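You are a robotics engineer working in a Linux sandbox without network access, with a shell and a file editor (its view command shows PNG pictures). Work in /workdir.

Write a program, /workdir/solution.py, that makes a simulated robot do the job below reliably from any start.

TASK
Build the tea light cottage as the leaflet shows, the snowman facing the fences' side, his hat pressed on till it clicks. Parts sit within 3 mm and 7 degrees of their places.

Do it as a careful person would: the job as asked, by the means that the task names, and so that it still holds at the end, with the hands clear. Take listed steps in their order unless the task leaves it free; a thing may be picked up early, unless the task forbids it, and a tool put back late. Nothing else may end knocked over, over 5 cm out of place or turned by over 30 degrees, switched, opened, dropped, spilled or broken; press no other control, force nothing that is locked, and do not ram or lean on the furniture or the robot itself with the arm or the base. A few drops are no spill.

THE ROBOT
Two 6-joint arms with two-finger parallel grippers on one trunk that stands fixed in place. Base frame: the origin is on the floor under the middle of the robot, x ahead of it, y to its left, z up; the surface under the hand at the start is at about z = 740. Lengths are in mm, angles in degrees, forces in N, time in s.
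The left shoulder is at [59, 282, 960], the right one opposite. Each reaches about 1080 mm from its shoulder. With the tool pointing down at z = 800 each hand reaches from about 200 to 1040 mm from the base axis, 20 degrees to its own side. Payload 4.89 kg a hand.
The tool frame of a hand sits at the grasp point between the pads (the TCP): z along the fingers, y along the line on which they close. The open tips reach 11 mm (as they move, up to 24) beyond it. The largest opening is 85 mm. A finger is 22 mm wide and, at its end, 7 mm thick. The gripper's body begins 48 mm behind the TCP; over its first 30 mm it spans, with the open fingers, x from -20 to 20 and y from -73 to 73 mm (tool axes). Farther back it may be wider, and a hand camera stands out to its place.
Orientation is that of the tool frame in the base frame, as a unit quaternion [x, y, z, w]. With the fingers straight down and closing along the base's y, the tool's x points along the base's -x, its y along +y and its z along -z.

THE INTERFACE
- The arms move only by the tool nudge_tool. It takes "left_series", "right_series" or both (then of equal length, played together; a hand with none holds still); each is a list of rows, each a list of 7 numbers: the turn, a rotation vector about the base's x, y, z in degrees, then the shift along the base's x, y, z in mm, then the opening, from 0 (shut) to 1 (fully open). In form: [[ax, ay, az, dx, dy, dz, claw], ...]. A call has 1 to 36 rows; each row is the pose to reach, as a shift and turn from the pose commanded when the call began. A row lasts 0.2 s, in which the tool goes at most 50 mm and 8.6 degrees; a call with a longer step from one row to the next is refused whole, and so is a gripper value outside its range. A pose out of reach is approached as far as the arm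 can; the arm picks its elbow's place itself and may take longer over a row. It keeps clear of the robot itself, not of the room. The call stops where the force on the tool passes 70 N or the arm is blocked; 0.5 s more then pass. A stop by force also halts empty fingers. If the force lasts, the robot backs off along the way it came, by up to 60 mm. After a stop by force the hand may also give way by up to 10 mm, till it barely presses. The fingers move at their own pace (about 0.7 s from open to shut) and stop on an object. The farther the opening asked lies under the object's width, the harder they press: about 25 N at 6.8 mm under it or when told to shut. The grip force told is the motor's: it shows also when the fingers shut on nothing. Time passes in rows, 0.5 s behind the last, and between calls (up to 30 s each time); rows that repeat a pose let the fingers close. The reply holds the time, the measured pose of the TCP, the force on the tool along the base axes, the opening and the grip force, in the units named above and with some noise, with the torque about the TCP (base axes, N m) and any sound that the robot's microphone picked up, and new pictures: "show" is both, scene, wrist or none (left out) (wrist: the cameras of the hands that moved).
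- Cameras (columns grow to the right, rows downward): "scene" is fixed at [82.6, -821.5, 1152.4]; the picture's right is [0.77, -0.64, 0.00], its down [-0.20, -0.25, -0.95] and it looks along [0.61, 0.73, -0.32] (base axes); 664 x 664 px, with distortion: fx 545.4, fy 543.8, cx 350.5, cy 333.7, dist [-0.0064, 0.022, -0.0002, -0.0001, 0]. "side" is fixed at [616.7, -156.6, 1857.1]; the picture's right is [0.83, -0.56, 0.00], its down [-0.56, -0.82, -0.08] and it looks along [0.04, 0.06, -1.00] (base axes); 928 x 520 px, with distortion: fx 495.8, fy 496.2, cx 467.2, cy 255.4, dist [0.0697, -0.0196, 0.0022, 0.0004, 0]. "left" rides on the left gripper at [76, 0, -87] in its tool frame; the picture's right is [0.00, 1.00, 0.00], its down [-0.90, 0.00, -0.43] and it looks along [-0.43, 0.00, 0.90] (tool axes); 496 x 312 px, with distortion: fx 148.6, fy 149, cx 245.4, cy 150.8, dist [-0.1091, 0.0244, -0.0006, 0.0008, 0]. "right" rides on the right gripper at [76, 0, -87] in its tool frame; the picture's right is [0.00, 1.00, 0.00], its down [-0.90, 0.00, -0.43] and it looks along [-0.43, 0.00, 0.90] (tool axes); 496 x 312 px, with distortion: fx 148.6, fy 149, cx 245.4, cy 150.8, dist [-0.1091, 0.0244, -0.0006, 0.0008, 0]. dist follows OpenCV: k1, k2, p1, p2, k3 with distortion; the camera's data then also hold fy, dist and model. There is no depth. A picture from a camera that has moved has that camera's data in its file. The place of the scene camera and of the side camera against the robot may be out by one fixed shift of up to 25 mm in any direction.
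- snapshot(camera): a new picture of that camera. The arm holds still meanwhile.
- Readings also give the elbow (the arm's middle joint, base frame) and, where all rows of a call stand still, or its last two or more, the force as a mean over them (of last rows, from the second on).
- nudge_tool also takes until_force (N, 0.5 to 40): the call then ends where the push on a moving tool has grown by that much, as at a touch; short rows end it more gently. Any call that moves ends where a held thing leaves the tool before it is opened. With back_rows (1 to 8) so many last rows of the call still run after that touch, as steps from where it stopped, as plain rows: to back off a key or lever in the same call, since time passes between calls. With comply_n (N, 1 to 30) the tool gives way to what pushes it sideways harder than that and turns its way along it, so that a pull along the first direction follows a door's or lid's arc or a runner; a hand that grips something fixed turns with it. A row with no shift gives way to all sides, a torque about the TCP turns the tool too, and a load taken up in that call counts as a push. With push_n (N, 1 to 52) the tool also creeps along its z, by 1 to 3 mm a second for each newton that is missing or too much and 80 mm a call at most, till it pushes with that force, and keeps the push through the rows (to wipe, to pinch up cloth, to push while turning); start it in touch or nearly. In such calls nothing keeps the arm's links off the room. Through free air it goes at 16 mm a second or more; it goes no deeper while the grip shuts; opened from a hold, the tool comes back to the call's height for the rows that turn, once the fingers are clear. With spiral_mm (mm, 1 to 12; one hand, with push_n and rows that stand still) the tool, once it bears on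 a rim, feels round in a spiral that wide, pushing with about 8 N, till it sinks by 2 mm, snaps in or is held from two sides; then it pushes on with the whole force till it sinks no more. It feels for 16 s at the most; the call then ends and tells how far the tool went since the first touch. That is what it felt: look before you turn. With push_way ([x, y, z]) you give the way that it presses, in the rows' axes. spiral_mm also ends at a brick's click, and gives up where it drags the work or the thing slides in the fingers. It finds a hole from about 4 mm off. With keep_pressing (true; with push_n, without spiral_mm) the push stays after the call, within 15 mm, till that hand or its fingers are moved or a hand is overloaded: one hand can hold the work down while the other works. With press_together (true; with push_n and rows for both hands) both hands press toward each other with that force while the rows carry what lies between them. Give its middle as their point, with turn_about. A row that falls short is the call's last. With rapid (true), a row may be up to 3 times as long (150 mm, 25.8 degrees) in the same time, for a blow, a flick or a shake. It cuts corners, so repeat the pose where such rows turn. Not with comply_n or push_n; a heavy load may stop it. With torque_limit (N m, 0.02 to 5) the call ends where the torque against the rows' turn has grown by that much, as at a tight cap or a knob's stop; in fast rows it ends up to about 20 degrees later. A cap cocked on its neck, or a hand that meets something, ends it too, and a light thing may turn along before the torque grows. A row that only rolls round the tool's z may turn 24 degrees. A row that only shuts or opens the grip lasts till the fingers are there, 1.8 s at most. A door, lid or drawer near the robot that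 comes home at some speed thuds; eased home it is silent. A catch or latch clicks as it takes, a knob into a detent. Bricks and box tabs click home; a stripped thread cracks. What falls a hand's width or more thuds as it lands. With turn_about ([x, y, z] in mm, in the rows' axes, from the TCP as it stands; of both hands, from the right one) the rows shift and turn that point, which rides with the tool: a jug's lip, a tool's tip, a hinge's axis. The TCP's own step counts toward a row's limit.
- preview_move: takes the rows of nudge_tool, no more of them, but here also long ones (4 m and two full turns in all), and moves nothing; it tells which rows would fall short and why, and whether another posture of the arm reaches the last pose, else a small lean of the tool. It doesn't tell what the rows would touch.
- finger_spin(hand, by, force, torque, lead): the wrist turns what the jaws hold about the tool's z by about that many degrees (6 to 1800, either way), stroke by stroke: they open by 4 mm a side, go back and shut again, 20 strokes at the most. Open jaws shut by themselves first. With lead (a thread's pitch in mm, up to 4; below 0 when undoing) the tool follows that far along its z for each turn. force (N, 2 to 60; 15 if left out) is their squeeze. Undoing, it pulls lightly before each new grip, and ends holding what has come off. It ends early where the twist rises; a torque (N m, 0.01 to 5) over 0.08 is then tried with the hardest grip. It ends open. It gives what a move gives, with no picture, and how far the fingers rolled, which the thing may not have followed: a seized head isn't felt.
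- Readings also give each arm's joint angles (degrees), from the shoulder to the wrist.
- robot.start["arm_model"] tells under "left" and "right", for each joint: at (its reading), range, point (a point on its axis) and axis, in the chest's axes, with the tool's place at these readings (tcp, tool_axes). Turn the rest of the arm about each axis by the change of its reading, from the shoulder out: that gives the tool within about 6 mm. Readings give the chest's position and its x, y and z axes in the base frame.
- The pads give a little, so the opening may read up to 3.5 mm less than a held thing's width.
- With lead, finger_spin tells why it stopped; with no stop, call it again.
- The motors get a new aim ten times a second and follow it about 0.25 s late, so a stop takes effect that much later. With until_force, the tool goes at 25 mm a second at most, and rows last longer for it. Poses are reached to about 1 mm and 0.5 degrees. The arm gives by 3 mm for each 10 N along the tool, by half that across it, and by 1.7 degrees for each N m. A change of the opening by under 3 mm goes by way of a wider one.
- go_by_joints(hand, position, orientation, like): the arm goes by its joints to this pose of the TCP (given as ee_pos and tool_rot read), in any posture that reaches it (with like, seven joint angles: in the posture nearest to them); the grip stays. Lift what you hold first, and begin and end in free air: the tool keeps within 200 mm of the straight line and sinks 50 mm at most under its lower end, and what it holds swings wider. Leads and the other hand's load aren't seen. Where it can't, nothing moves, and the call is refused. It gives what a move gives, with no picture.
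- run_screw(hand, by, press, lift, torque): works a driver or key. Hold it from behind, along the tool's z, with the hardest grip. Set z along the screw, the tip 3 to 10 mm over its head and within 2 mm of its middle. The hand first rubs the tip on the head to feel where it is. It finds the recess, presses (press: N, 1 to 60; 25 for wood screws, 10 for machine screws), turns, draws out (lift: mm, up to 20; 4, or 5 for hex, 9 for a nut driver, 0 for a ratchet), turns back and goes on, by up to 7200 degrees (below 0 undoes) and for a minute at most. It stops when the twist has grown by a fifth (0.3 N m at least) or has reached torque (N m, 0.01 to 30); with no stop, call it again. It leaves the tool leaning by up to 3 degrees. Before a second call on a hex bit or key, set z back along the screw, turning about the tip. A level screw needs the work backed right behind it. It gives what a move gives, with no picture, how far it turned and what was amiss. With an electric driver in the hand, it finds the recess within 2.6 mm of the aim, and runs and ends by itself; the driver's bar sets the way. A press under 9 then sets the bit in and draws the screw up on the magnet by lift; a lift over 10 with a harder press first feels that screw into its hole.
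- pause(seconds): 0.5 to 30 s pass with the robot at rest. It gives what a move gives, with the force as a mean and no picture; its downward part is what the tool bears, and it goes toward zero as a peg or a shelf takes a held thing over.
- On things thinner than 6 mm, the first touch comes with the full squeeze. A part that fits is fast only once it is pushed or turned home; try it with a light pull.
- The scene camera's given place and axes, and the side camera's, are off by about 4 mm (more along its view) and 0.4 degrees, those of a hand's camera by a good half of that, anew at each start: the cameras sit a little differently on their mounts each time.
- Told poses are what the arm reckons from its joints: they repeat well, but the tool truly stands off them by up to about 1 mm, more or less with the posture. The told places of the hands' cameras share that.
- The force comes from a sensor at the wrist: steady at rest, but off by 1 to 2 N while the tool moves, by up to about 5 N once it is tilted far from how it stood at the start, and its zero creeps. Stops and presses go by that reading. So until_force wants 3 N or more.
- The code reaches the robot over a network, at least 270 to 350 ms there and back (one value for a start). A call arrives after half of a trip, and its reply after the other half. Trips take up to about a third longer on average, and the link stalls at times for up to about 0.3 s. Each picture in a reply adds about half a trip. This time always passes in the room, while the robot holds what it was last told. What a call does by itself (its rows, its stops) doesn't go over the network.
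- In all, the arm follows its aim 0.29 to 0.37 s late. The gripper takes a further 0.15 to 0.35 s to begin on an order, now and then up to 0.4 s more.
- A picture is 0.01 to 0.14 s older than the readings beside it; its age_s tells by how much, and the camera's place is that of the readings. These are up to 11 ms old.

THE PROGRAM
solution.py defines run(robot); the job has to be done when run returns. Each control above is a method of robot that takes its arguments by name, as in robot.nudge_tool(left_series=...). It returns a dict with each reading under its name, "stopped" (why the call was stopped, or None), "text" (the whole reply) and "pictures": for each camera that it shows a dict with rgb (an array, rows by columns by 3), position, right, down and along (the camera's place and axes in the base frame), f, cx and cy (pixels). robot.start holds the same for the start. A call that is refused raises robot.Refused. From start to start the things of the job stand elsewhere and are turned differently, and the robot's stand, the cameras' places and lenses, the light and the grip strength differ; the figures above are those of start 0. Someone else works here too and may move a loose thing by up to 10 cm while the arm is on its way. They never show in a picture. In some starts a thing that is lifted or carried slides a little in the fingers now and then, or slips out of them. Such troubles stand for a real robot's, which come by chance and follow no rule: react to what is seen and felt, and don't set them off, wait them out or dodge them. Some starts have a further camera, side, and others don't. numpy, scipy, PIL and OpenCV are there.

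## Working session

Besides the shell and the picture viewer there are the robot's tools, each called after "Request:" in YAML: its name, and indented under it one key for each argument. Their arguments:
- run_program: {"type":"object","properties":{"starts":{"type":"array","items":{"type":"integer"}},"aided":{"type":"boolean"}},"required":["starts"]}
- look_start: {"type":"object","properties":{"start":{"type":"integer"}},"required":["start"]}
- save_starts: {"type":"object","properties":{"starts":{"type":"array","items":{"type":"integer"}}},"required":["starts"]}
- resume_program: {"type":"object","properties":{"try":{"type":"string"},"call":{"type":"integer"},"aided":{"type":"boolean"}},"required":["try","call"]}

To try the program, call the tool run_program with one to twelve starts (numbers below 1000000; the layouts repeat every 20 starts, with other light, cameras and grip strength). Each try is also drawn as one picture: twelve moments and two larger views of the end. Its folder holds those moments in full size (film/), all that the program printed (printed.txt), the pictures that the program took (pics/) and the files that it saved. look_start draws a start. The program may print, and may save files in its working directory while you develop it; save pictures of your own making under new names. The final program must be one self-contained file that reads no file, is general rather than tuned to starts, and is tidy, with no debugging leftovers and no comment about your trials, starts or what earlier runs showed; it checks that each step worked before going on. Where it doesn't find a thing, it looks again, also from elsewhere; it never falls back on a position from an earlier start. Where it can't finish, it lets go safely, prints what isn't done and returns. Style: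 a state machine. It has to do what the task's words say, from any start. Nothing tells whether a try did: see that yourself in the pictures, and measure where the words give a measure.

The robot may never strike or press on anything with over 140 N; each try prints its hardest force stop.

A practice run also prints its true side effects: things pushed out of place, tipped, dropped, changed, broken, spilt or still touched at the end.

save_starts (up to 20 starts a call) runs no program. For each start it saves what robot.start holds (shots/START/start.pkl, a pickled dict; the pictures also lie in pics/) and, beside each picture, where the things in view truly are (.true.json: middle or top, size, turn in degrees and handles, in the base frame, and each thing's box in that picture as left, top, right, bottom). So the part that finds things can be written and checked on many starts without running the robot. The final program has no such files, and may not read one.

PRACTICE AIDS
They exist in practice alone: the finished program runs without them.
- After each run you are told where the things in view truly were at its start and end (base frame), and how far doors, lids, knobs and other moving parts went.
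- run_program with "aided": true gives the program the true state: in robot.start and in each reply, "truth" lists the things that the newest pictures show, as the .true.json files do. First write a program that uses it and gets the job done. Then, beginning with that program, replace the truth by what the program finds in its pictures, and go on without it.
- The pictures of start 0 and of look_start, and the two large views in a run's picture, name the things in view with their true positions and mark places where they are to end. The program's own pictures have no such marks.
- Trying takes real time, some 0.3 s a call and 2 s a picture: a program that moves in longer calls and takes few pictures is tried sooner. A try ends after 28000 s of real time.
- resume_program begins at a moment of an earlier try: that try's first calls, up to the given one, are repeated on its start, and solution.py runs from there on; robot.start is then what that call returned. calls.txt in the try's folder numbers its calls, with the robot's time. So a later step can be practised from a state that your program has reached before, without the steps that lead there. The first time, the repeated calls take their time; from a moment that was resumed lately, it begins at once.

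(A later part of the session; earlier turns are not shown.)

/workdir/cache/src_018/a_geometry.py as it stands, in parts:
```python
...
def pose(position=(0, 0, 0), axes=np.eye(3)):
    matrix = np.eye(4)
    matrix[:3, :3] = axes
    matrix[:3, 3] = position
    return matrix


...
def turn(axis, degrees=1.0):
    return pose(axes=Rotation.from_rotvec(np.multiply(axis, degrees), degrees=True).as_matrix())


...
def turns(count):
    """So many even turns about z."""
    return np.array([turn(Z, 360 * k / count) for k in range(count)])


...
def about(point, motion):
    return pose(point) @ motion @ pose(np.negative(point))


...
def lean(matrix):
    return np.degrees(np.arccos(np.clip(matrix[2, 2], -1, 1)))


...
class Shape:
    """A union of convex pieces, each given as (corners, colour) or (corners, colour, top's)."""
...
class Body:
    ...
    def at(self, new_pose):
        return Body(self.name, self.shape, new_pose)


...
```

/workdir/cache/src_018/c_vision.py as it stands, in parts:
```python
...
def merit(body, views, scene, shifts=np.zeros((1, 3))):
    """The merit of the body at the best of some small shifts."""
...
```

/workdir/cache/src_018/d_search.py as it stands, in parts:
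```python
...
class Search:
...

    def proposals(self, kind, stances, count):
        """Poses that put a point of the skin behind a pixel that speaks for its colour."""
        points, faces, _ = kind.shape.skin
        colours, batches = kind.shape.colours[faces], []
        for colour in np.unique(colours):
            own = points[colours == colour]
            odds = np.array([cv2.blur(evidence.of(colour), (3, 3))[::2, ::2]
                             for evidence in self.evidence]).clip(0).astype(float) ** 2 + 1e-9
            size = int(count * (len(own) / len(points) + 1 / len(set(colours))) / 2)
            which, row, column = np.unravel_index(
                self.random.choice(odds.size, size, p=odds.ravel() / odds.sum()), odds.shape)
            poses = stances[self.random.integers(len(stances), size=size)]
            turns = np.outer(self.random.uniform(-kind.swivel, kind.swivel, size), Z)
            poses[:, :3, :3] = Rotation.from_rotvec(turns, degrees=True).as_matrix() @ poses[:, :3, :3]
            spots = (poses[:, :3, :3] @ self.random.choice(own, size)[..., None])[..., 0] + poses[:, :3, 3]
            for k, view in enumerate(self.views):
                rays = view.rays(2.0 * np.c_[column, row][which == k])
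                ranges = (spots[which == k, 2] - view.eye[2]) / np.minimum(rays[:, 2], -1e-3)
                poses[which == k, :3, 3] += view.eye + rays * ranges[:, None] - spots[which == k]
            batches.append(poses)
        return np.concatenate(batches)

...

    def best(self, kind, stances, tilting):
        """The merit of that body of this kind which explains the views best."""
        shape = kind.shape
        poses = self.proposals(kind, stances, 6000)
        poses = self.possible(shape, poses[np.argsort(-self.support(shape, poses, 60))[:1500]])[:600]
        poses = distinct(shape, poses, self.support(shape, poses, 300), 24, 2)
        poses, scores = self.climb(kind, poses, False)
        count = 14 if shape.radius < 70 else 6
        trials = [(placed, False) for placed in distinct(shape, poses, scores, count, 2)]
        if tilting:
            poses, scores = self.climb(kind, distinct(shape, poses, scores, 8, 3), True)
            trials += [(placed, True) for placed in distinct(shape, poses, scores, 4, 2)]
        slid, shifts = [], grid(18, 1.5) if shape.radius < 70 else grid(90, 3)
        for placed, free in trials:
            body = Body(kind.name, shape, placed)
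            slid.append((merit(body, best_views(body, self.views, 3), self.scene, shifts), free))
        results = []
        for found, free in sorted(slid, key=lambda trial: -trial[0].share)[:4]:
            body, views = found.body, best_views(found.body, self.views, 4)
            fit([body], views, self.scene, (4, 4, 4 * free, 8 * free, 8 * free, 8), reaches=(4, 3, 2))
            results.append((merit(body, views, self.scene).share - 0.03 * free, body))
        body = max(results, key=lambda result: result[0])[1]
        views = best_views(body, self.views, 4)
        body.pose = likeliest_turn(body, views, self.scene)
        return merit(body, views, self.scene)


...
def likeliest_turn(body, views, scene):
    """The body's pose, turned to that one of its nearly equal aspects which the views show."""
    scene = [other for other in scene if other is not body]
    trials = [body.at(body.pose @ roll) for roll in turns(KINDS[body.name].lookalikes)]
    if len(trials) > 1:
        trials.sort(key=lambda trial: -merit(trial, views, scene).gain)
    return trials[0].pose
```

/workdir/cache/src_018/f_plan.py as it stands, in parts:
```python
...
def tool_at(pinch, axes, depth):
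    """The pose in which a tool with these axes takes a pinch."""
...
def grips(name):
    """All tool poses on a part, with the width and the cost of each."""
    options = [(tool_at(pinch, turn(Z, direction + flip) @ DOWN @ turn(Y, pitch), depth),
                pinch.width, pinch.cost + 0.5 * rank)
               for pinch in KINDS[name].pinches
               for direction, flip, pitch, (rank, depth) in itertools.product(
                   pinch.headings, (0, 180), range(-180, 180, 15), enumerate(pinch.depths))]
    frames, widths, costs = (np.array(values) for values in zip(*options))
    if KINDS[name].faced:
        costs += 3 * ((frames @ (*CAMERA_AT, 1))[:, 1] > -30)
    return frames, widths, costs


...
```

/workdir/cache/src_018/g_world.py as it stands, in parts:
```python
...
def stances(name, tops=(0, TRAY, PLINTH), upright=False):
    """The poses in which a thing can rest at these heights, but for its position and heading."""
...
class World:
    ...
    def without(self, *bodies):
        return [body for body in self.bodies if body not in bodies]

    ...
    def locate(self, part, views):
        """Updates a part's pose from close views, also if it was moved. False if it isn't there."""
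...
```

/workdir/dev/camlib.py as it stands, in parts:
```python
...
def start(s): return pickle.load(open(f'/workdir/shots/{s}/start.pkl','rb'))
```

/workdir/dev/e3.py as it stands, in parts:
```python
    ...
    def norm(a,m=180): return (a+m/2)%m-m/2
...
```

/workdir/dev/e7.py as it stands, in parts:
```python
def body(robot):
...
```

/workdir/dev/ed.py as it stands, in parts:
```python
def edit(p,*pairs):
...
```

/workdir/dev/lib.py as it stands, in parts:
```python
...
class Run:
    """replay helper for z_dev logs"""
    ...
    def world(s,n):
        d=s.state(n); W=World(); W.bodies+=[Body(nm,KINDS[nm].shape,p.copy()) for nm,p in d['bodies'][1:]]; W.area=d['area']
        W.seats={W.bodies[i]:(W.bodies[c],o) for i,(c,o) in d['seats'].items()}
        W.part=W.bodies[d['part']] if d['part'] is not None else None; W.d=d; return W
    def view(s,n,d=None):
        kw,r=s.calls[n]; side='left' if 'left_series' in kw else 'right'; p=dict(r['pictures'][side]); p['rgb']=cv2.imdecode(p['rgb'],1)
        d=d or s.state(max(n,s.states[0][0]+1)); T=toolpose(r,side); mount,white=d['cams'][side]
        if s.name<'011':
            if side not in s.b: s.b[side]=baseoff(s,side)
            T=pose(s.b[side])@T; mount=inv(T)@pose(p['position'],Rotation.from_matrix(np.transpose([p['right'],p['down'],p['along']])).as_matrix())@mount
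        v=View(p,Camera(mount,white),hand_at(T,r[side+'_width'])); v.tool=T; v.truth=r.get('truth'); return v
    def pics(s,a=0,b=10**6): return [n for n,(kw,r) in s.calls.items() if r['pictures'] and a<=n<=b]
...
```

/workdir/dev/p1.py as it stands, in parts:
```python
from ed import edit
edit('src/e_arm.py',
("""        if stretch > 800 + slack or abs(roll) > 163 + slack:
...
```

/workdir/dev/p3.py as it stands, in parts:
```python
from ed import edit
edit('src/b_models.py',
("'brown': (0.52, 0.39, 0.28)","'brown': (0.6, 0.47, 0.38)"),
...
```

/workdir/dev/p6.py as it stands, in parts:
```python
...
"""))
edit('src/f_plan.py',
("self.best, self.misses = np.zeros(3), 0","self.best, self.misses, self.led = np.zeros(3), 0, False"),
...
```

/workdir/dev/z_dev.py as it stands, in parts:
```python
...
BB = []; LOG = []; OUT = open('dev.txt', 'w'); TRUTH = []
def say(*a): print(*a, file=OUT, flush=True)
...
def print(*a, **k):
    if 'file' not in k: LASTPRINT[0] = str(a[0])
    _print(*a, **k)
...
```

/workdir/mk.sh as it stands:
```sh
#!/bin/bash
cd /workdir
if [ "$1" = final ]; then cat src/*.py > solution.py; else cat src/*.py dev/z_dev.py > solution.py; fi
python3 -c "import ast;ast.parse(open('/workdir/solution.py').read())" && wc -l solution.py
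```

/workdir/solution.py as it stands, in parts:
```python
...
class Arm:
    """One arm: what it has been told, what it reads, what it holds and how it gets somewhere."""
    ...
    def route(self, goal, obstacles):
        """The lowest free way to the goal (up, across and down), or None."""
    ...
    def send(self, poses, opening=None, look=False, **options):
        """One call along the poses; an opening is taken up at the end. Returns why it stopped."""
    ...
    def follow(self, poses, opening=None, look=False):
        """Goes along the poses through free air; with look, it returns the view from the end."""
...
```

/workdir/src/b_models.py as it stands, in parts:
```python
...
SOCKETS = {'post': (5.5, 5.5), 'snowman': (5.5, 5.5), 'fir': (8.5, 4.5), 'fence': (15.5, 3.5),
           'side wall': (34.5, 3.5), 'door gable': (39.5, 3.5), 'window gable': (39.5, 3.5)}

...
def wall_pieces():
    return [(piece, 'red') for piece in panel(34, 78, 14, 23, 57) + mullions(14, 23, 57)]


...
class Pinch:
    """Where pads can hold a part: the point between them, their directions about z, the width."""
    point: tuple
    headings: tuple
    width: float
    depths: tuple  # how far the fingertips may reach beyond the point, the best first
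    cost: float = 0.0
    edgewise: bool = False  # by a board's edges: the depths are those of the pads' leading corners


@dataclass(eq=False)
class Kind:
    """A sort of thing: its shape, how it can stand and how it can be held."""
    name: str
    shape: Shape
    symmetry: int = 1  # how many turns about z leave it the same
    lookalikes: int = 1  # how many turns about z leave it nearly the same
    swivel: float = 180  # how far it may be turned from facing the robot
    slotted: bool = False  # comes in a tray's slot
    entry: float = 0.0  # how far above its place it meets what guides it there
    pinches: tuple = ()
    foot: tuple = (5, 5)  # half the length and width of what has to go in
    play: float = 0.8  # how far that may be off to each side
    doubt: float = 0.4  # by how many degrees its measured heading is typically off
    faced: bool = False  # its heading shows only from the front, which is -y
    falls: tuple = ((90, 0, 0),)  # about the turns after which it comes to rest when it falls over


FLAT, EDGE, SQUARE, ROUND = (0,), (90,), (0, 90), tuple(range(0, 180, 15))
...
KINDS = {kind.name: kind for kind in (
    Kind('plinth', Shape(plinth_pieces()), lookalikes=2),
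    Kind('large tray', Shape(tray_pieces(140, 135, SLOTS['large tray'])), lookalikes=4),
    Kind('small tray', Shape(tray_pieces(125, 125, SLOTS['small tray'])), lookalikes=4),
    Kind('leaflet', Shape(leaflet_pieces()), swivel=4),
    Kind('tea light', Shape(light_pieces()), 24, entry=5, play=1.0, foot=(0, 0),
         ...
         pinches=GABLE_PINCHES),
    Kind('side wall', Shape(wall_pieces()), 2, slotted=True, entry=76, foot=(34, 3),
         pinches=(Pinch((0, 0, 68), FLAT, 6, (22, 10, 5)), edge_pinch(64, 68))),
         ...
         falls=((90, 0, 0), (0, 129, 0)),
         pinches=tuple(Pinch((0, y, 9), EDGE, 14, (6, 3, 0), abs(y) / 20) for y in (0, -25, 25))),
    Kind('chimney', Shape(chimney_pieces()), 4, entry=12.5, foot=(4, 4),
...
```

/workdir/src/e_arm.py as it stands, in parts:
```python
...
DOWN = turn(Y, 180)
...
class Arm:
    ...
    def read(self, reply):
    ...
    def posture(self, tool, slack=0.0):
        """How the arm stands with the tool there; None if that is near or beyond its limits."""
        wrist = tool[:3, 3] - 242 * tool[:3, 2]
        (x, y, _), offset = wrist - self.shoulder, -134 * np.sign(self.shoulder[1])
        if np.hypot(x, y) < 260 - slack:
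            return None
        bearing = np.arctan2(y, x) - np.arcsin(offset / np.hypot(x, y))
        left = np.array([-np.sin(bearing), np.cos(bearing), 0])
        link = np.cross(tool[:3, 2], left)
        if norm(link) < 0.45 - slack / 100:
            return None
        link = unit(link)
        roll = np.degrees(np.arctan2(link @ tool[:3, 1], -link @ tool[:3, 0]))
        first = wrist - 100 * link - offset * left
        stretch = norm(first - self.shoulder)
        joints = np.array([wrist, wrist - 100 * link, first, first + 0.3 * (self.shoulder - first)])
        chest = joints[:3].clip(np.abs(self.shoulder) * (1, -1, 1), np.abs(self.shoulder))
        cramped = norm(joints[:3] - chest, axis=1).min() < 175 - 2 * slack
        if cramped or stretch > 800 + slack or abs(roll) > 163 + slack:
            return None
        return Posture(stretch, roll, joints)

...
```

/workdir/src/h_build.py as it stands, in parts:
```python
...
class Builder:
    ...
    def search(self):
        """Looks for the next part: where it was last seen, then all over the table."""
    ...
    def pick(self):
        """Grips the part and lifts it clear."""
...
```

View /workdir/pics/a.png

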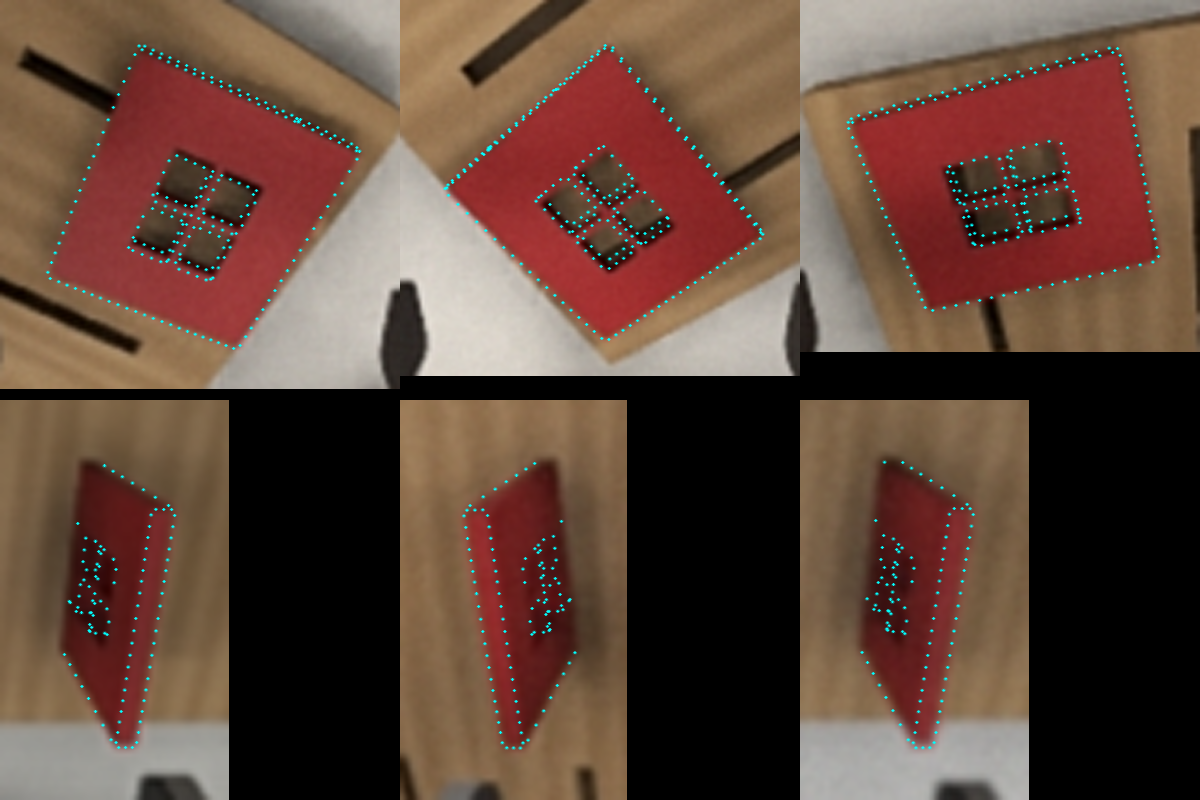

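```bash
cd /workdir/dev; export OMP_NUM_THREADS=1 OPENBLAS_NUM_THREADS=1; grep -l "side wall has slipped" ../runs/*/dev.txt; grep -c "/180\]\|/179\]" ../runs/*/dev.txt | grep -v ":0"
cat > e_2.py <<'E'
from ed import edit
edit('src/b_models.py',
 ("    swivel: float = 180","    reversible: bool = False  # upside down it is nearly the same, which shows only when it lies\n    swivel: float = 180"),
 ("Kind('side wall', Shape(wall_pieces()), 2, slotted=True,","Kind('side wall', Shape(wall_pieces()), 2, reversible=True, slotted=True,"))
edit('src/d_search.py',
 ("""    scene = [other for other in scene if other is not body]
    trials = [body.at(body.pose @ roll) for roll in turns(KINDS[body.name].lookalikes)]
""","""    scene, kind = [other for other in scene if other is not body], KINDS[body.name]
    trials = [body.at(body.pose @ roll) for roll in turns(kind.lookalikes)]
    if kind.reversible and lean(body.pose) > 60:
        trials.append(body.at(body.pose @ about(body.shape.middle, turn(Y, 180))))
"""))
E
python3 e_2.py
cat > t83.py <<'E'
from lib import *
import os
for f in sorted(glob.glob('/workdir/runs/01[2-9]*/log.pkl')):
    name=f.split('/')[-2]
    if 'side wall has slipped' not in open(f.replace('log.pkl','dev.txt')).read(): continue
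    Q=Run(name)
    for i,(n,k,d) in enumerate(Q.states):
        if k=='look' and d['part'] is not None and d['bodies'][d['part']][0]=='side wall' and lean(d['bodies'][d['part']][1])>60:
            later=[t['tilt'] for m,kk,dd in Q.states[i:i+4] if kk=='carry' for t in Q.calls[m][1].get('truth',[]) if 'side wall' in t['name'] and t['centre'][2]>800]
            V=[Q.view(m) for m in Q.pics(Q.states[i-1][0]+1,n)]; o=[]
            for flip in (0,180):
                for jig in ((0,0,0),(1.3,-1.6,0)):
                    W=Q.world(n+1); p=W.part; p0=p.pose; p.pose=pose(jig)@p.pose@about(p.shape.middle,turn(Y,flip))
                    W.locate(p,V[:3]); a=p.pose[:3,2]@p0[:3,2]; W.locate(p,V); o.append((int(round(a)),int(round(p.pose[:3,2]@p0[:3,2]))))
            r=W.without(p); print(name,n,'true tilt when carried',later,o,merit(p,V,r).gain.round(),merit(p.at(p.pose@about(p.shape.middle,turn(Y,180))),V,r).gain.round())
E
python3 t83.py
```

```text
../runs/014_start15/dev.txt
../runs/015_start11/dev.txt
../runs/017_start30/dev.txt
../runs/019_start27/dev.txt
../runs/019_start27/dev.txt:6
019_start27 232 true tilt when carried [180] [(-1, -1), (-1, -1), (-1, -1), (-1, -1)] 7484.0 7387.0
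```

```bash
cd /workdir; ./mk.sh final; awk 'length>118{print FILENAME": "FNR": "length}' src/*.py; python3 -m pyflakes solution.py 2>&1 | head; python3 - <<'E'
import ast,re,collections
s=open('/workdir/solution.py').read(); t=ast.parse(s)
names=collections.Counter(re.findall(r'[A-Za-z_]\w*',s))
for n in ast.walk(t):
    if isinstance(n,(ast.FunctionDef,ast.ClassDef)):
        if names[n.name]<2: print('unused def',n.name)
        if isinstance(n,ast.FunctionDef):
            used={x.id for x in ast.walk(n) if isinstance(x,ast.Name) and isinstance(x.ctx,ast.Load)}
            for a in n.args.args:
                if a.arg not in used and a.arg!='self': print('unused arg',n.name,a.arg)
            for x in ast.walk(n):
                if isinstance(x,ast.Name) and isinstance(x.ctx,ast.Store) and x.id not in used and x.id!='_': print('unused local',n.name,x.id)
top={x.id for n in t.body if isinstance(n,ast.Assign) for x in ast.walk(n) if isinstance(x,ast.Name) and isinstance(x.ctx,ast.Store)}
print('unused globals',[g for g in top if names[g]<2])
defs={n.name for n in t.body if isinstance(n,(ast.FunctionDef,ast.ClassDef))}
for n in ast.walk(t):
    if isinstance(n,ast.FunctionDef):
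        for x in ast.walk(n):
            if (isinstance(x,ast.Name) and isinstance(x.ctx,ast.Store) and x.id in defs) or (isinstance(x,ast.arg) and x.arg in defs): print('shadow',n.name,getattr(x,'id',None) or x.arg)
E
grep -n "^from\|^import" solution.py; ./mk.sh; rm -rf cache/src_020; cp -r src cache/src_020
```

```text
2064 solution.py
python3.13: No module named pyflakes
unused def survey
unused def choose
unused def carry
unused def align
unused def press
unused def check
unused def recover
unused def set_down
unused def inspect
unused globals []
shadow proposals stances
shadow proposals turns
shadow best stances
shadow posture bearing
7:import contextlib
8:import functools
9:import itertools
10:import re
11:from dataclasses import dataclass, field, replace
12:from enum import Enum, auto
14:import cv2
15:import numpy as np
16:from numpy.linalg import inv, norm
17:from scipy.spatial import ConvexHull
18:from scipy.spatial.transform import Rotation
2154 solution.py
```

Request:
run_program:
  starts: [31,34,35,36,37,38]
  aided: true

```text
start 31: the program ran to its end; ended at 1282 s after 351 calls; force stops 0; side effects: none; picture: runs/020_start31/film.png
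truly, at the start (base frame, mm): cottage plinth middle [561.0, -47.0, 752.0], turned 22.0 degrees; battery tea light middle [423.0, -480.0, 757.0], turned 166.0 degrees; grooved corner post middle [530.0, 374.0, 789.0], turned -97.0 degrees; grooved corner post middle [523.0, 312.0, 789.0], turned -97.0 degrees; grooved corner post middle [516.0, 251.0, 789.0], turned -97.0 degrees; grooved corner post middle [509.0, 189.0, 789.0], turned -97.0 degrees; door gable middle [676.0, 203.0, 807.0], turned -97.0 degrees; window gable middle [690.0, 322.0, 807.0], turned -97.0 degrees; cottage side wall middle [602.0, 211.0, 785.0], turned -97.0 degrees; standing fir middle [726.0, -250.0, 796.0], turned -90.0 degrees; picket fence middle [606.0, -250.0, 768.0], turned -90.0 degrees; cottage side wall middle [615.0, 331.0, 785.0], turned -97.0 degrees; standing fir middle [666.0, -250.0, 796.0], turned -90.0 degrees; picket fence middle [551.0, -250.0, 768.0], turned -90.0 degrees; gingham roof middle [639.0, -458.0, 791.0], turned 93.0 degrees; red chimney middle [715.0, -303.0, 770.0], turned 74.0 degrees
truly, at the end (base frame, mm): cottage plinth middle [561.0, -47.0, 752.0], turned 22.0 degrees; battery tea light middle [553.0, -27.0, 777.0], turned 169.0 degrees; grooved corner post middle [526.0, -81.0, 792.0], turned 23.0 degrees; grooved corner post middle [609.0, -47.0, 792.0], turned 112.0 degrees; grooved corner post middle [579.0, 27.0, 792.0], turned -157.0 degrees; grooved corner post middle [496.0, -7.0, 792.0], turned -68.0 degrees; door gable middle [568.0, -64.0, 821.0], turned -157.0 degrees; window gable middle [537.0, 10.0, 821.0], turned -157.0 degrees; cottage side wall middle [594.0, -10.0, 799.0], turned -68.0 degrees; standing fir middle [637.0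, 32.0, 799.0], turned -158.0 degrees; picket fence middle [669.0, -79.0, 772.0], turned -158.0 degrees; cottage side wall middle [511.0, -45.0, 799.0], turned -68.0 degrees; standing fir middle [451.0, -44.0, 799.0], turned 22.0 degrees; picket fence middle [506.0, -146.0, 772.0], turned -158.0 degrees; gingham roof middle [552.0, -27.0, 869.0], turned 23.0 degrees; red chimney middle [552.0, -27.0, 915.0], turned -68.0 degrees
Step 1: the tea light lies otherwise than it seemed.
Step 13: the chimney has slipped.
The cottage is built.

start 34: the program ran to its end; ended at 1181 s after 321 calls; force stops 0; side effects: none; picture: runs/020_start34/film.png
truly, at the start (base frame, mm): cottage plinth middle [611.0, -26.0, 752.0], turned -87.0 degrees; battery tea light middle [779.0, -371.0, 757.0], turned -103.0 degrees; grooved corner post middle [468.0, 349.0, 789.0], turned -70.0 degrees; grooved corner post middle [490.0, 291.0, 789.0], turned -70.0 degrees; grooved corner post middle [511.0, 233.0, 789.0], turned -70.0 degrees; grooved corner post middle [533.0, 175.0, 789.0], turned -70.0 degrees; door gable middle [676.0, 263.0, 807.0], turned -70.0 degrees; window gable middle [634.0, 376.0, 807.0], turned -70.0 degrees; cottage side wall middle [606.0, 237.0, 785.0], turned -70.0 degrees; standing fir middle [726.0, -250.0, 796.0], turned -90.0 degrees; picket fence middle [606.0, -250.0, 768.0], turned -90.0 degrees; cottage side wall middle [564.0, 349.0, 785.0], turned -70.0 degrees; standing fir middle [666.0, -250.0, 796.0], turned -90.0 degrees; picket fence middle [551.0, -250.0, 768.0], turned -90.0 degrees; gingham roof middle [647.0, -480.0, 798.0], turned -38.0 degrees; red chimney middle [406.0, -115.0, 754.0], turned -1.0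 degrees
truly, at the end (base frame, mm): cottage plinth middle [611.0, -26.0, 752.0], turned -87.0 degrees; battery tea light middle [633.0, -24.0, 777.0], turned -104.0 degrees; grooved corner post middle [590.0, 18.0, 792.0], turned -86.0 degrees; grooved corner post middle [595.0, -72.0, 792.0], turned 3.0 degrees; grooved corner post middle [676.0, -67.0, 792.0], turned 94.0 degrees; grooved corner post middle [670.0, 23.0, 792.0], turned -177.0 degrees; door gable middle [593.0, -27.0, 821.0], turned -87.0 degrees; window gable middle [673.0, -22.0, 821.0], turned -87.0 degrees; cottage side wall middle [635.0, -70.0, 799.0], turned 3.0 degrees; standing fir middle [662.0, -123.0, 799.0], turned -86.0 degrees; picket fence middle [546.0, -118.0, 772.0], turned -86.0 degrees; cottage side wall middle [630.0, 20.0, 799.0], turned 3.0 degrees; standing fir middle [650.0, 77.0, 799.0], turned -86.0 degrees; picket fence middle [536.0, 57.0, 772.0], turned -86.0 degrees; gingham roof middle [633.0, -24.0, 869.0], turned -87.0 degrees; red chimney middle [633.0, -25.0, 915.0], turned 3.0 degrees
The cottage is built.

start 35: the program ran to its end; ended at 1219 s after 331 calls; force stops 0; side effects: none; picture: runs/020_start35/film.png
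truly, at the start (base frame, mm): cottage plinth middle [657.0, -28.0, 752.0], turned -96.0 degrees; battery tea light middle [406.0, -326.0, 757.0], turned 165.0 degrees; grooved corner post middle [534.0, 371.0, 789.0], turned -95.0 degrees; grooved corner post middle [528.0, 309.0, 789.0], turned -95.0 degrees; grooved corner post middle [523.0, 248.0, 789.0], turned -95.0 degrees; grooved corner post middle [518.0, 186.0, 789.0], turned -95.0 degrees; door gable middle [685.0, 205.0, 807.0], turned -95.0 degrees; window gable middle [695.0, 324.0, 807.0], turned -95.0 degrees; cottage side wall middle [610.0, 211.0, 785.0], turned -95.0 degrees; standing fir middle [726.0, -250.0, 796.0], turned -90.0 degrees; picket fence middle [606.0, -250.0, 768.0], turned -90.0 degrees; cottage side wall middle [620.0, 331.0, 785.0], turned -95.0 degrees; standing fir middle [666.0, -250.0, 796.0], turned -90.0 degrees; picket fence middle [551.0, -250.0, 768.0], turned -90.0 degrees; gingham roof middle [680.0, -457.0, 800.0], turned -19.0 degrees; red chimney middle [550.0, -528.0, 754.0], turned -76.0 degrees
truly, at the end (base frame, mm): cottage plinth middle [657.0, -28.0, 752.0], turned -96.0 degrees; battery tea light middle [679.0, -30.0, 777.0], turned 172.0 degrees; grooved corner post middle [644.0, 19.0, 792.0], turned -98.0 degrees; grooved corner post middle [634.0, -71.0, 792.0], turned -7.0 degrees; grooved corner post middle [714.0, -79.0, 792.0], turned 85.0 degrees; grooved corner post middle [723.0, 10.0, 792.0], turned 174.0 degrees; door gable middle [639.0, -26.0, 821.0], turned -96.0 degrees; window gable middle [718.0, -35.0, 821.0], turned -96.0 degrees; cottage side wall middle [674.0, -75.0, 799.0], turned -6.0 degrees; standing fir middle [692.0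, -132.0, 799.0], turned 85.0 degrees; picket fence middle [578.0, -107.0, 772.0], turned -95.0 degrees; cottage side wall middle [684.0, 14.0, 799.0], turned -6.0 degrees; standing fir middle [712.0, 67.0, 799.0], turned 85.0 degrees; picket fence middle [597.0, 67.0, 772.0], turned -95.0 degrees; gingham roof middle [679.0, -30.0, 869.0], turned -96.0 degrees; red chimney middle [678.0, -30.0, 915.0], turned -96.0 degrees
The cottage is built.

start 36: the program ran to its end; ended at 1159 s after 317 calls; force stops 0; side effects: none; picture: runs/020_start36/film.png
truly, at the start (base frame, mm): cottage plinth middle [628.0, -17.0, 752.0], turned -95.0 degrees; battery tea light middle [467.0, -509.0, 757.0], turned 121.0 degrees; grooved corner post middle [532.0, 378.0, 789.0], turned -94.0 degrees; grooved corner post middle [527.0, 317.0, 789.0], turned -94.0 degrees; grooved corner post middle [523.0, 255.0, 789.0], turned -94.0 degrees; grooved corner post middle [518.0, 193.0, 789.0], turned -94.0 degrees; door gable middle [685.0, 213.0, 807.0], turned -94.0 degrees; window gable middle [694.0, 333.0, 807.0], turned -94.0 degrees; cottage side wall middle [610.0, 219.0, 785.0], turned -94.0 degrees; standing fir middle [726.0, -250.0, 796.0], turned -90.0 degrees; picket fence middle [606.0, -250.0, 768.0], turned -90.0 degrees; cottage side wall middle [619.0, 339.0, 785.0], turned -94.0 degrees; standing fir middle [666.0, -250.0, 796.0], turned -90.0 degrees; picket fence middle [551.0, -250.0, 768.0], turned -90.0 degrees; gingham roof middle [709.0, -454.0, 791.0], turned 164.0 degrees; red chimney middle [501.0, -174.0, 754.0], turned 98.0 degrees
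truly, at the end (base frame, mm): cottage plinth middle [628.0, -17.0, 752.0], turned -95.0 degrees; battery tea light middle [650.0, -18.0, 777.0], turned 114.0 degrees; grooved corner post middle [614.0, 30.0, 792.0], turned -97.0 degrees; grooved corner post middle [605.0, -60.0, 792.0], turned -6.0 degrees; grooved corner post middle [685.0, -68.0, 792.0], turned 85.0 degrees; grooved corner post middle [694.0, 22.0, 792.0], turned 175.0 degrees; door gable middle [610.0, -15.0, 821.0], turned -95.0 degrees; window gable middle [690.0, -23.0, 821.0], turned -95.0 degrees; cottage side wall middle [645.0, -65.0, 799.0], turned -5.0 degrees; standing fir middle [663.0, -121.0, 799.0], turned 85.0 degrees; picket fence middle [550.0, -98.0, 772.0], turned -95.0 degrees; cottage side wall middle [655.0, 25.0, 799.0], turned -5.0 degrees; standing fir middle [682.0, 79.0, 799.0], turned 85.0 degrees; picket fence middle [566.0, 77.0, 772.0], turned -95.0 degrees; gingham roof middle [650.0, -19.0, 869.0], turned 85.0 degrees; red chimney middle [650.0, -19.0, 915.0], turned 84.0 degrees
The cottage is built.

start 37: the program ran to its end; ended at 1184 s after 323 calls; force stops 0; side effects: none; picture: runs/020_start37/film.png
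truly, at the start (base frame, mm): cottage plinth middle [613.0, 14.0, 752.0], turned -87.0 degrees; battery tea light middle [505.0, -438.0, 764.0], turned 115.0 degrees; grooved corner post middle [507.0, 404.0, 789.0], turned -88.0 degrees; grooved corner post middle [509.0, 342.0, 789.0], turned -88.0 degrees; grooved corner post middle [511.0, 280.0, 789.0], turned -88.0 degrees; grooved corner post middle [513.0, 218.0, 789.0], turned -88.0 degrees; door gable middle [677.0, 257.0, 807.0], turned -88.0 degrees; window gable middle [673.0, 377.0, 807.0], turned -88.0 degrees; cottage side wall middle [602.0, 254.0, 785.0], turned -88.0 degrees; standing fir middle [726.0, -200.0, 796.0], turned -90.0 degrees; picket fence middle [606.0, -200.0, 768.0], turned -90.0 degrees; cottage side wall middle [598.0, 374.0, 785.0], turned -88.0 degrees; standing fir middle [666.0, -200.0, 796.0], turned -90.0 degrees; picket fence middle [551.0, -200.0, 768.0], turned -90.0 degrees; gingham roof middle [631.0, -442.0, 796.0], turned 174.0 degrees; red chimney middle [536.0, -321.0, 770.0], turned -125.0 degrees
truly, at the end (base frame, mm): cottage plinth middle [613.0, 14.0, 752.0], turned -87.0 degrees; battery tea light middle [635.0, 15.0, 777.0], turned 112.0 degrees; grooved corner post middle [592.0, 57.0, 792.0], turned -88.0 degrees; grooved corner post middle [597.0, -32.0, 792.0], turned 4.0 degrees; grooved corner post middle [677.0, -27.0, 792.0], turned 92.0 degrees; grooved corner post middle [672.0, 62.0, 792.0], turned -178.0 degrees; door gable middle [594.0, 12.0, 821.0], turned -86.0 degrees; window gable middle [674.0, 17.0, 821.0], turned -86.0 degrees; cottage side wall middle [637.0, -30.0, 799.0], turned -176.0 degrees; standing fir middle [663.0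, -84.0, 799.0], turned -86.0 degrees; picket fence middle [548.0, -78.0, 772.0], turned -86.0 degrees; cottage side wall middle [632.0, 59.0, 799.0], turned 4.0 degrees; standing fir middle [652.0, 116.0, 799.0], turned -86.0 degrees; picket fence middle [538.0, 97.0, 772.0], turned -86.0 degrees; gingham roof middle [635.0, 15.0, 869.0], turned 94.0 degrees; red chimney middle [634.0, 15.0, 915.0], turned -87.0 degrees
The cottage is built.

start 38: the program ran to its end; ended at 1214 s after 328 calls; force stops 0; side effects: none; picture: runs/020_start38/film.png
truly, at the start (base frame, mm): cottage plinth middle [653.0, -39.0, 752.0], turned -84.0 degrees; battery tea light middle [443.0, -373.0, 757.0], turned 161.0 degrees; grooved corner post middle [498.0, 378.0, 789.0], turned -95.0 degrees; grooved corner post middle [493.0, 316.0, 789.0], turned -95.0 degrees; grooved corner post middle [488.0, 254.0, 789.0], turned -95.0 degrees; grooved corner post middle [483.0, 193.0, 789.0], turned -95.0 degrees; door gable middle [650.0, 212.0, 807.0], turned -95.0 degrees; window gable middle [659.0, 332.0, 807.0], turned -95.0 degrees; cottage side wall middle [575.0, 218.0, 785.0], turned -95.0 degrees; standing fir middle [725.0, -258.0, 796.0], turned -90.0 degrees; picket fence middle [605.0, -257.0, 768.0], turned -90.0 degrees; cottage side wall middle [585.0, 338.0, 785.0], turned -95.0 degrees; standing fir middle [665.0, -258.0, 796.0], turned -90.0 degrees; picket fence middle [550.0, -257.0, 768.0], turned -90.0 degrees; gingham roof middle [720.0, -461.0, 794.0], turned 40.0 degrees; red chimney middle [796.0, -282.0, 754.0], turned 114.0 degrees
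truly, at the end (base frame, mm): cottage plinth middle [653.0, -39.0, 752.0], turned -84.0 degrees; battery tea light middle [675.0, -37.0, 777.0], turned 163.0 degrees; grooved corner post middle [630.0, 4.0, 792.0], turned -86.0 degrees; grooved corner post middle [639.0, -86.0, 792.0], turned 6.0 degrees; grooved corner post middle [719.0, -77.0, 792.0], turned 96.0 degrees; grooved corner post middle [709.0, 12.0, 792.0], turned -174.0 degrees; door gable middle [634.0, -41.0, 821.0], turned -84.0 degrees; window gable middle [714.0, -33.0, 821.0], turned -84.0 degrees; cottage side wall middle [679.0, -81.0, 799.0], turned -174.0 degrees; standing fir middle [709.0, -133.0, 799.0], turned -84.0 degrees; picket fence middle [593.0, -134.0, 772.0], turned -83.0 degrees; cottage side wall middle [669.0, 8.0, 799.0], turned 6.0 degrees; standing fir middle [686.0, 65.0, 799.0], turned -83.0 degrees; picket fence middle [574.0, 41.0, 772.0], turned -83.0 degrees; gingham roof middle [675.0, -37.0, 869.0], turned 96.0 degrees; red chimney middle [675.0, -37.0, 915.0], turned 96.0 degrees
Step 13: the chimney lies otherwise than it seemed.
The cottage is built.
```

```bash
cd /workdir; for s in 31 34 35 36 37 38; do f=runs/020_start$s/dev.txt; echo "$s misses $(grep -c 'seat->ALIGN' $f) | $(grep -E 'placed (snowman|hat)' $f | cut -c12-32 | tr '\n' ';') | $(grep -o 'heard: [a-z]*' $f | sort | uniq -c | tr '\n' ' ') | $(tail -1 $f)"; done; grep -h "^    placed" runs/020_*/dev.txt | awk '{for(i=1;i<=NF;i++) if($i ~ /^d[0-9]/){d=substr($i,2); a=substr($(i+1),2); if(d>1.6||a>3) print}}'
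```

```text
31 misses 1 | snowman d0.5 a1.3 [0.;hat d0.8 a0.3 [-0.3 -; |       1 heard: snap       1 heard: thud  | real 2733s cpu 195s
34 misses 0 | snowman d0.3 a0.7 [ 0;hat d0.8 a0.6 [-0.2  ; |       1 heard: snap  | real 2536s cpu 191s
35 misses 2 | snowman d0.5 a1.8 [-0;hat d0.4 a0.5 [-0.4 -; |       1 heard: snap  | real 2662s cpu 170s
36 misses 0 | snowman d0.6 a1.4 [-0;hat d0.6 a0.3 [-0.   ; |       1 heard: snap  | real 2440s cpu 172s
37 misses 0 | snowman d0.5 a0.9 [ 0;hat d0.5 a0.4 [ 0.1  ; |       1 heard: snap  | real 2580s cpu 180s
38 misses 1 | snowman d0.7 a1.4 [-0;hat d0.6 a0.6 [ 0.1  ; |       1 heard: snap  | real 2612s cpu 194s
```

View /workdir/runs/020_start36/film.png

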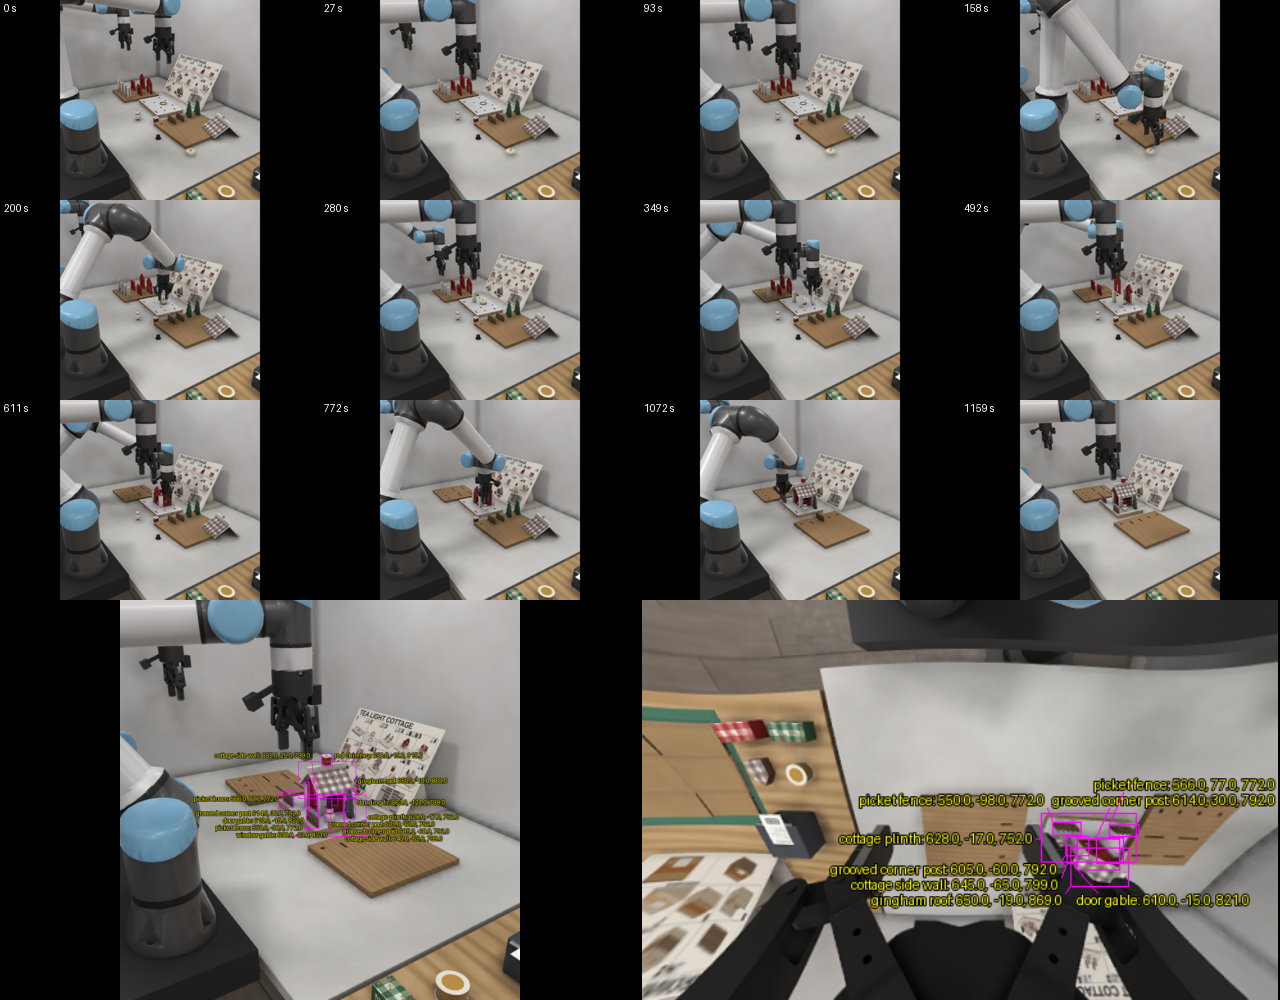

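```bash
cd /workdir/dev; export OMP_NUM_THREADS=1 OPENBLAS_NUM_THREADS=1; cat > e_3.py <<'E'
from ed import edit
edit('src/b_models.py',
 ("    edgewise: bool = False  # by a board's edges: the depths are those of the pads' leading corners\n",
  "    edgewise: bool = False  # by a board's edges: the depths are those of the pads' leading corners\n    cant: float = 0.0  # how far the directions are turned about y\n"),
 ("         pinches=tuple(Pinch((0, y, 9), EDGE, 14, (6, 3, 0), abs(y) / 20) for y in (0, -25, 25))),",
  """         pinches=(*(Pinch((0, y, 9), EDGE, 14, (6, 3, 0), abs(y) / 20) for y in (0, -25, 25)),
                  *(Pinch((side * 55, y, -43), EDGE, 5, (12, 6), 3, cant=-50 * side)
                    for side in (-1, 1) for y in (-25, 25)))),"""))
edit('src/f_plan.py',
 ("""    options = [(tool_at(pinch, turn(Z, direction + flip) @ DOWN @ turn(Y, pitch), depth),
""","""    options = [(tool_at(pinch, turn(Y, pinch.cant) @ turn(Z, direction + flip) @ DOWN @ turn(Y, pitch), depth),
"""))
edit('src/d_search.py',
 ("def proposals(self, kind, stances, count):","def proposals(self, kind, rests, count):"),
 ("poses = stances[self.random.integers(len(stances), size=size)]","poses = rests[self.random.integers(len(rests), size=size)]"),
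 ("turns = np.outer(","swivels = np.outer("),("Rotation.from_rotvec(turns, degrees","Rotation.from_rotvec(swivels, degrees"),
 ("def best(self, kind, stances, tilting):","def best(self, kind, rests, tilting):"),
 ("self.proposals(kind, stances, 6000)","self.proposals(kind, rests, 6000)"))
edit('src/e_arm.py',
 ("        bearing = np.arctan2(y, x)","        swing = np.arctan2(y, x)"),
 ("[-np.sin(bearing), np.cos(bearing), 0]","[-np.sin(swing), np.cos(swing), 0]"))
E
python3 e_3.py; cat t60.py; time python3 t60.py 1 12 11
```

```text
"""planning over random stances"""
from t59 import *
from collections import Counter
def anytake(B,part):
    frames,widths,costs=grips(part.name); takes=part.pose@frames
    for arm in B.arms:
        obst=B.world.without(part)+B.world.walls+[arm.parked_partner]
        for g in np.flatnonzero(slant(takes)<=62):
            t=takes[g]
            if arm.posture(t) and Planner(part,obst,[],[]).station_cost(arm,t,widths[g],APPROACH,shift(z=BACK_OFF))<np.inf and fits_round(part.name,g): return True
    return False
def trial(R,step,k,rng):
    n=[n for n,s,d in R.states if s=='choose' and len(d['built'])==step][0]
    B=builder(R,n); W=B.world; B.built=[None]*step; name=STEPS[step][0]
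    built=[W.bodies[i] for i in W.d['built']]
    part=[b for b in W.named(name) if b not in built][0]; W.seats.pop(part,None); rest=W.without(part,W.table)+W.walls
    for a in B.arms: a.aim=a.parking
    while True:
        x,y=rng.uniform(W.area[0]+40,np.minimum(W.area[1]-40,(960,520))); st=resting_poses(name)[k]@turns(KINDS[name].lookalikes)[rng.integers(KINDS[name].lookalikes)]
        part.pose=shift(x,y,TABLE_Z+W.ground((x,y))+.1)@turn(Z,rng.uniform(0,360))@st
        if gap(part,rest)>-0.1 and gap(part,[b for b in rest if b.name not in CARRIERS])>2: break
    start=part.pose; t=time.time()
    if not anytake(B,part): return 'N',start,0
    for m in range(1,6):
        mv=B.plan([part],B.arms)
        if not mv: return f'x{m}',start,time.time()-t
        if mv.place.final: return str(m),start,time.time()-t
        part.pose=mv.place.pose
    return 'loop',start,time.time()-t
if __name__=='__main__':
    RS=[Run(n) for n in('015_start11','015_start17','015_start18','014_start15')]
    for R in RS:
        for kw,r in R.calls.values(): r['pictures']=None
    rng=np.random.default_rng(int(sys.argv[1])); N=int(sys.argv[2])
    for step in map(int,sys.argv[3:]):
        name=STEPS[step][0]
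        for k,st in enumerate(resting_poses(name)):
            res=[trial(RS[i%4],step,k,rng) for i in range(N)]
            print(f'{name:12} l{lean(st):3.0f}',dict(sorted(Counter(r[0] for r in res).items())),f'max {max(r[2] for r in res):.0f}s',[(r[0],*r[1][:3,3].astype(int).tolist()) for r in res if not r[0].isdigit()][:5],flush=True)
roof         l  0 {'1': 12} max 0s []
roof         l 90 {'1': 7, '2': 5} max 4s []
roof         l129 {'2': 11, '3': 1} max 7s []
real	0m51.867s
user	0m44.986s
sys	0m0.279s
```

```bash
cd /workdir/dev; export OMP_NUM_THREADS=1; cat > t84.py <<'E'
import pickle,glob,re,numpy as np
for f in sorted(glob.glob('/workdir/runs/01[4-9]*/log.pkl')+glob.glob('/workdir/runs/020*/log.pkl')):
    import __main__
    L=pickle.load(open(f,'rb')); pick=None; calls={}
    for t,n,k,d in L:
        if t=='call': calls[n]=(k,d)
        if t=='state' and k=='pick': pick=(n,d)
        if t=='call' and 'left the tool' in (d['stopped'] or '') and pick:
            s=pick[1]['side']; p0=np.array(calls[pick[0]][1][s+'_ee_pos']); p=np.array(d[s+'_ee_pos']); pl=[b for nm,b in pick[1]['bodies'] if nm=='plinth'][0][:3,3]
            print(f.split('/')[-2],pick[1]['bodies'][pick[1]['part']][0],'call+',n-pick[0],re.search(r'row \d+',d['stopped']).group(),'of',len(k[s+'_series']),'dxy',round(np.linalg.norm((p-p0)[:2])),'dz',round(p[2]-p0[2]),'to plinth',round(np.linalg.norm((p-pl)[:2])),'t',round(d['time']-calls[pick[0]][1]['time'],1))
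E
python3 t84.py
```

```text
014_start15 post call+ 1 row 16 of 16 dxy 272 dz 23 to plinth 88 t 4.4
014_start15 door gable call+ 17 row 1 of 9 dxy 141 dz -32 to plinth 360 t 52.7
014_start15 side wall call+ 28 row 1 of 20 dxy 121 dz 0 to plinth 361 t 108.1
015_start11 side wall call+ 1 row 2 of 14 dxy 0 dz 0 to plinth 263 t 1.2
015_start19 chimney call+ 1 row 7 of 20 dxy 63 dz 87 to plinth 423 t 2.4
016_start20 post call+ 1 row 11 of 20 dxy 68 dz 104 to plinth 230 t 3.1
016_start20 snowman call+ 1 row 10 of 20 dxy 64 dz 29 to plinth 233 t 2.8
016_start3 hat call+ 2 row 8 of 8 dxy 504 dz 10 to plinth 324 t 7.8
016_start30 post call+ 1 row 20 of 20 dxy 353 dz 24 to plinth 92 t 5.1
016_start30 post call+ 2 row 14 of 14 dxy 310 dz 24 to plinth 92 t 9.1
017_start21 door gable call+ 1 row 11 of 15 dxy 150 dz 100 to plinth 106 t 3.1
017_start22 post call+ 1 row 8 of 17 dxy 116 dz 25 to plinth 200 t 2.6
017_start22 post call+ 1 row 7 of 20 dxy 16 dz 89 to plinth 335 t 2.3
017_start22 door gable call+ 1 row 12 of 16 dxy 160 dz 101 to plinth 116 t 3.2
017_start22 chimney call+ 1 row 8 of 18 dxy 1 dz 149 to plinth 249 t 2.4
017_start22 fence call+ 1 row 7 of 7 dxy 119 dz 23 to plinth 128 t 2.5Traceback (most recent call last):
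  File "/workdir/dev/t84.py", line 10, in <module>
    print(f.split('/')[-2],pick[1]['bodies'][pick[1]['part']][0],'call+',n-pick[0],re.search(r'row \d+',d['stopped']).group(),'of',len(k[s+'_series']),'dxy',round(np.linalg.norm((p-p0)[:2])),'dz',round(p[2]-p0[2]),'to plinth',round(np.linalg.norm((p-pl)[:2])),'t',round(d['time']-calls[pick[0]][1]['time'],1))
                                                                                                                                       ~^^^^^^^^^^^^^
KeyError: 'right_series'
```

```bash
cd /workdir; cat > dev/fuzz.py <<'E'
# practice harness: lets a carried part go at a random point of its way
_travel = Arm.travel; _FZ = {}
def _ftravel(arm, goal, obstacles, look=False):
    B = BB[0]
    if 'rng' not in _FZ: _FZ['rng'] = np.random.default_rng(int(abs(arm.robot.start['pictures']['left']['f']) * 1000 + abs(arm.robot.start['left_ee_pos'][0]) * 10))
    rng, step = _FZ['rng'], len(B.built)
    if arm.load and step not in _FZ:
        _FZ[step] = 1
        if rng.random() < {'post': 0.08, 'roof': 0.8, 'tea light': 0.5, 'hat': 0.5, 'snowman': 0.4, 'chimney': 0.4}.get(arm.load.name, 0.35):
            poses = arm.route(goal, obstacles)
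            if poses:
                k = min(int(rng.uniform(0.2, 1.0) * len(poses)) + 1, len(poses))
                arm.follow(poses[:k]); say(f'  FUZZ drop {arm.load.name} at {k}/{len(poses)} {arm.load.middle}')
                load, arm.load = arm.load, None
                arm.send([], arm.width + 25); arm.send([]); arm.load = load; arm.send([], 0)
    return _travel(arm, goal, obstacles, look)
Arm.travel = _ftravel
E
cat > mkfuzz.sh <<'E'
#!/bin/bash
cd /workdir; cat src/*.py dev/z_dev.py > solution.py; echo "exec(open('/workdir/dev/fuzz.py').read())" >> solution.py; wc -l solution.py
E
chmod +x mkfuzz.sh; ./mkfuzz.sh; rm -rf cache/src_021; cp -r src cache/src_021; python3 -c "exec(open('solution.py').read()); print('ok')"; rm -f dev.txt
```

```text
2158 solution.py
ok
```

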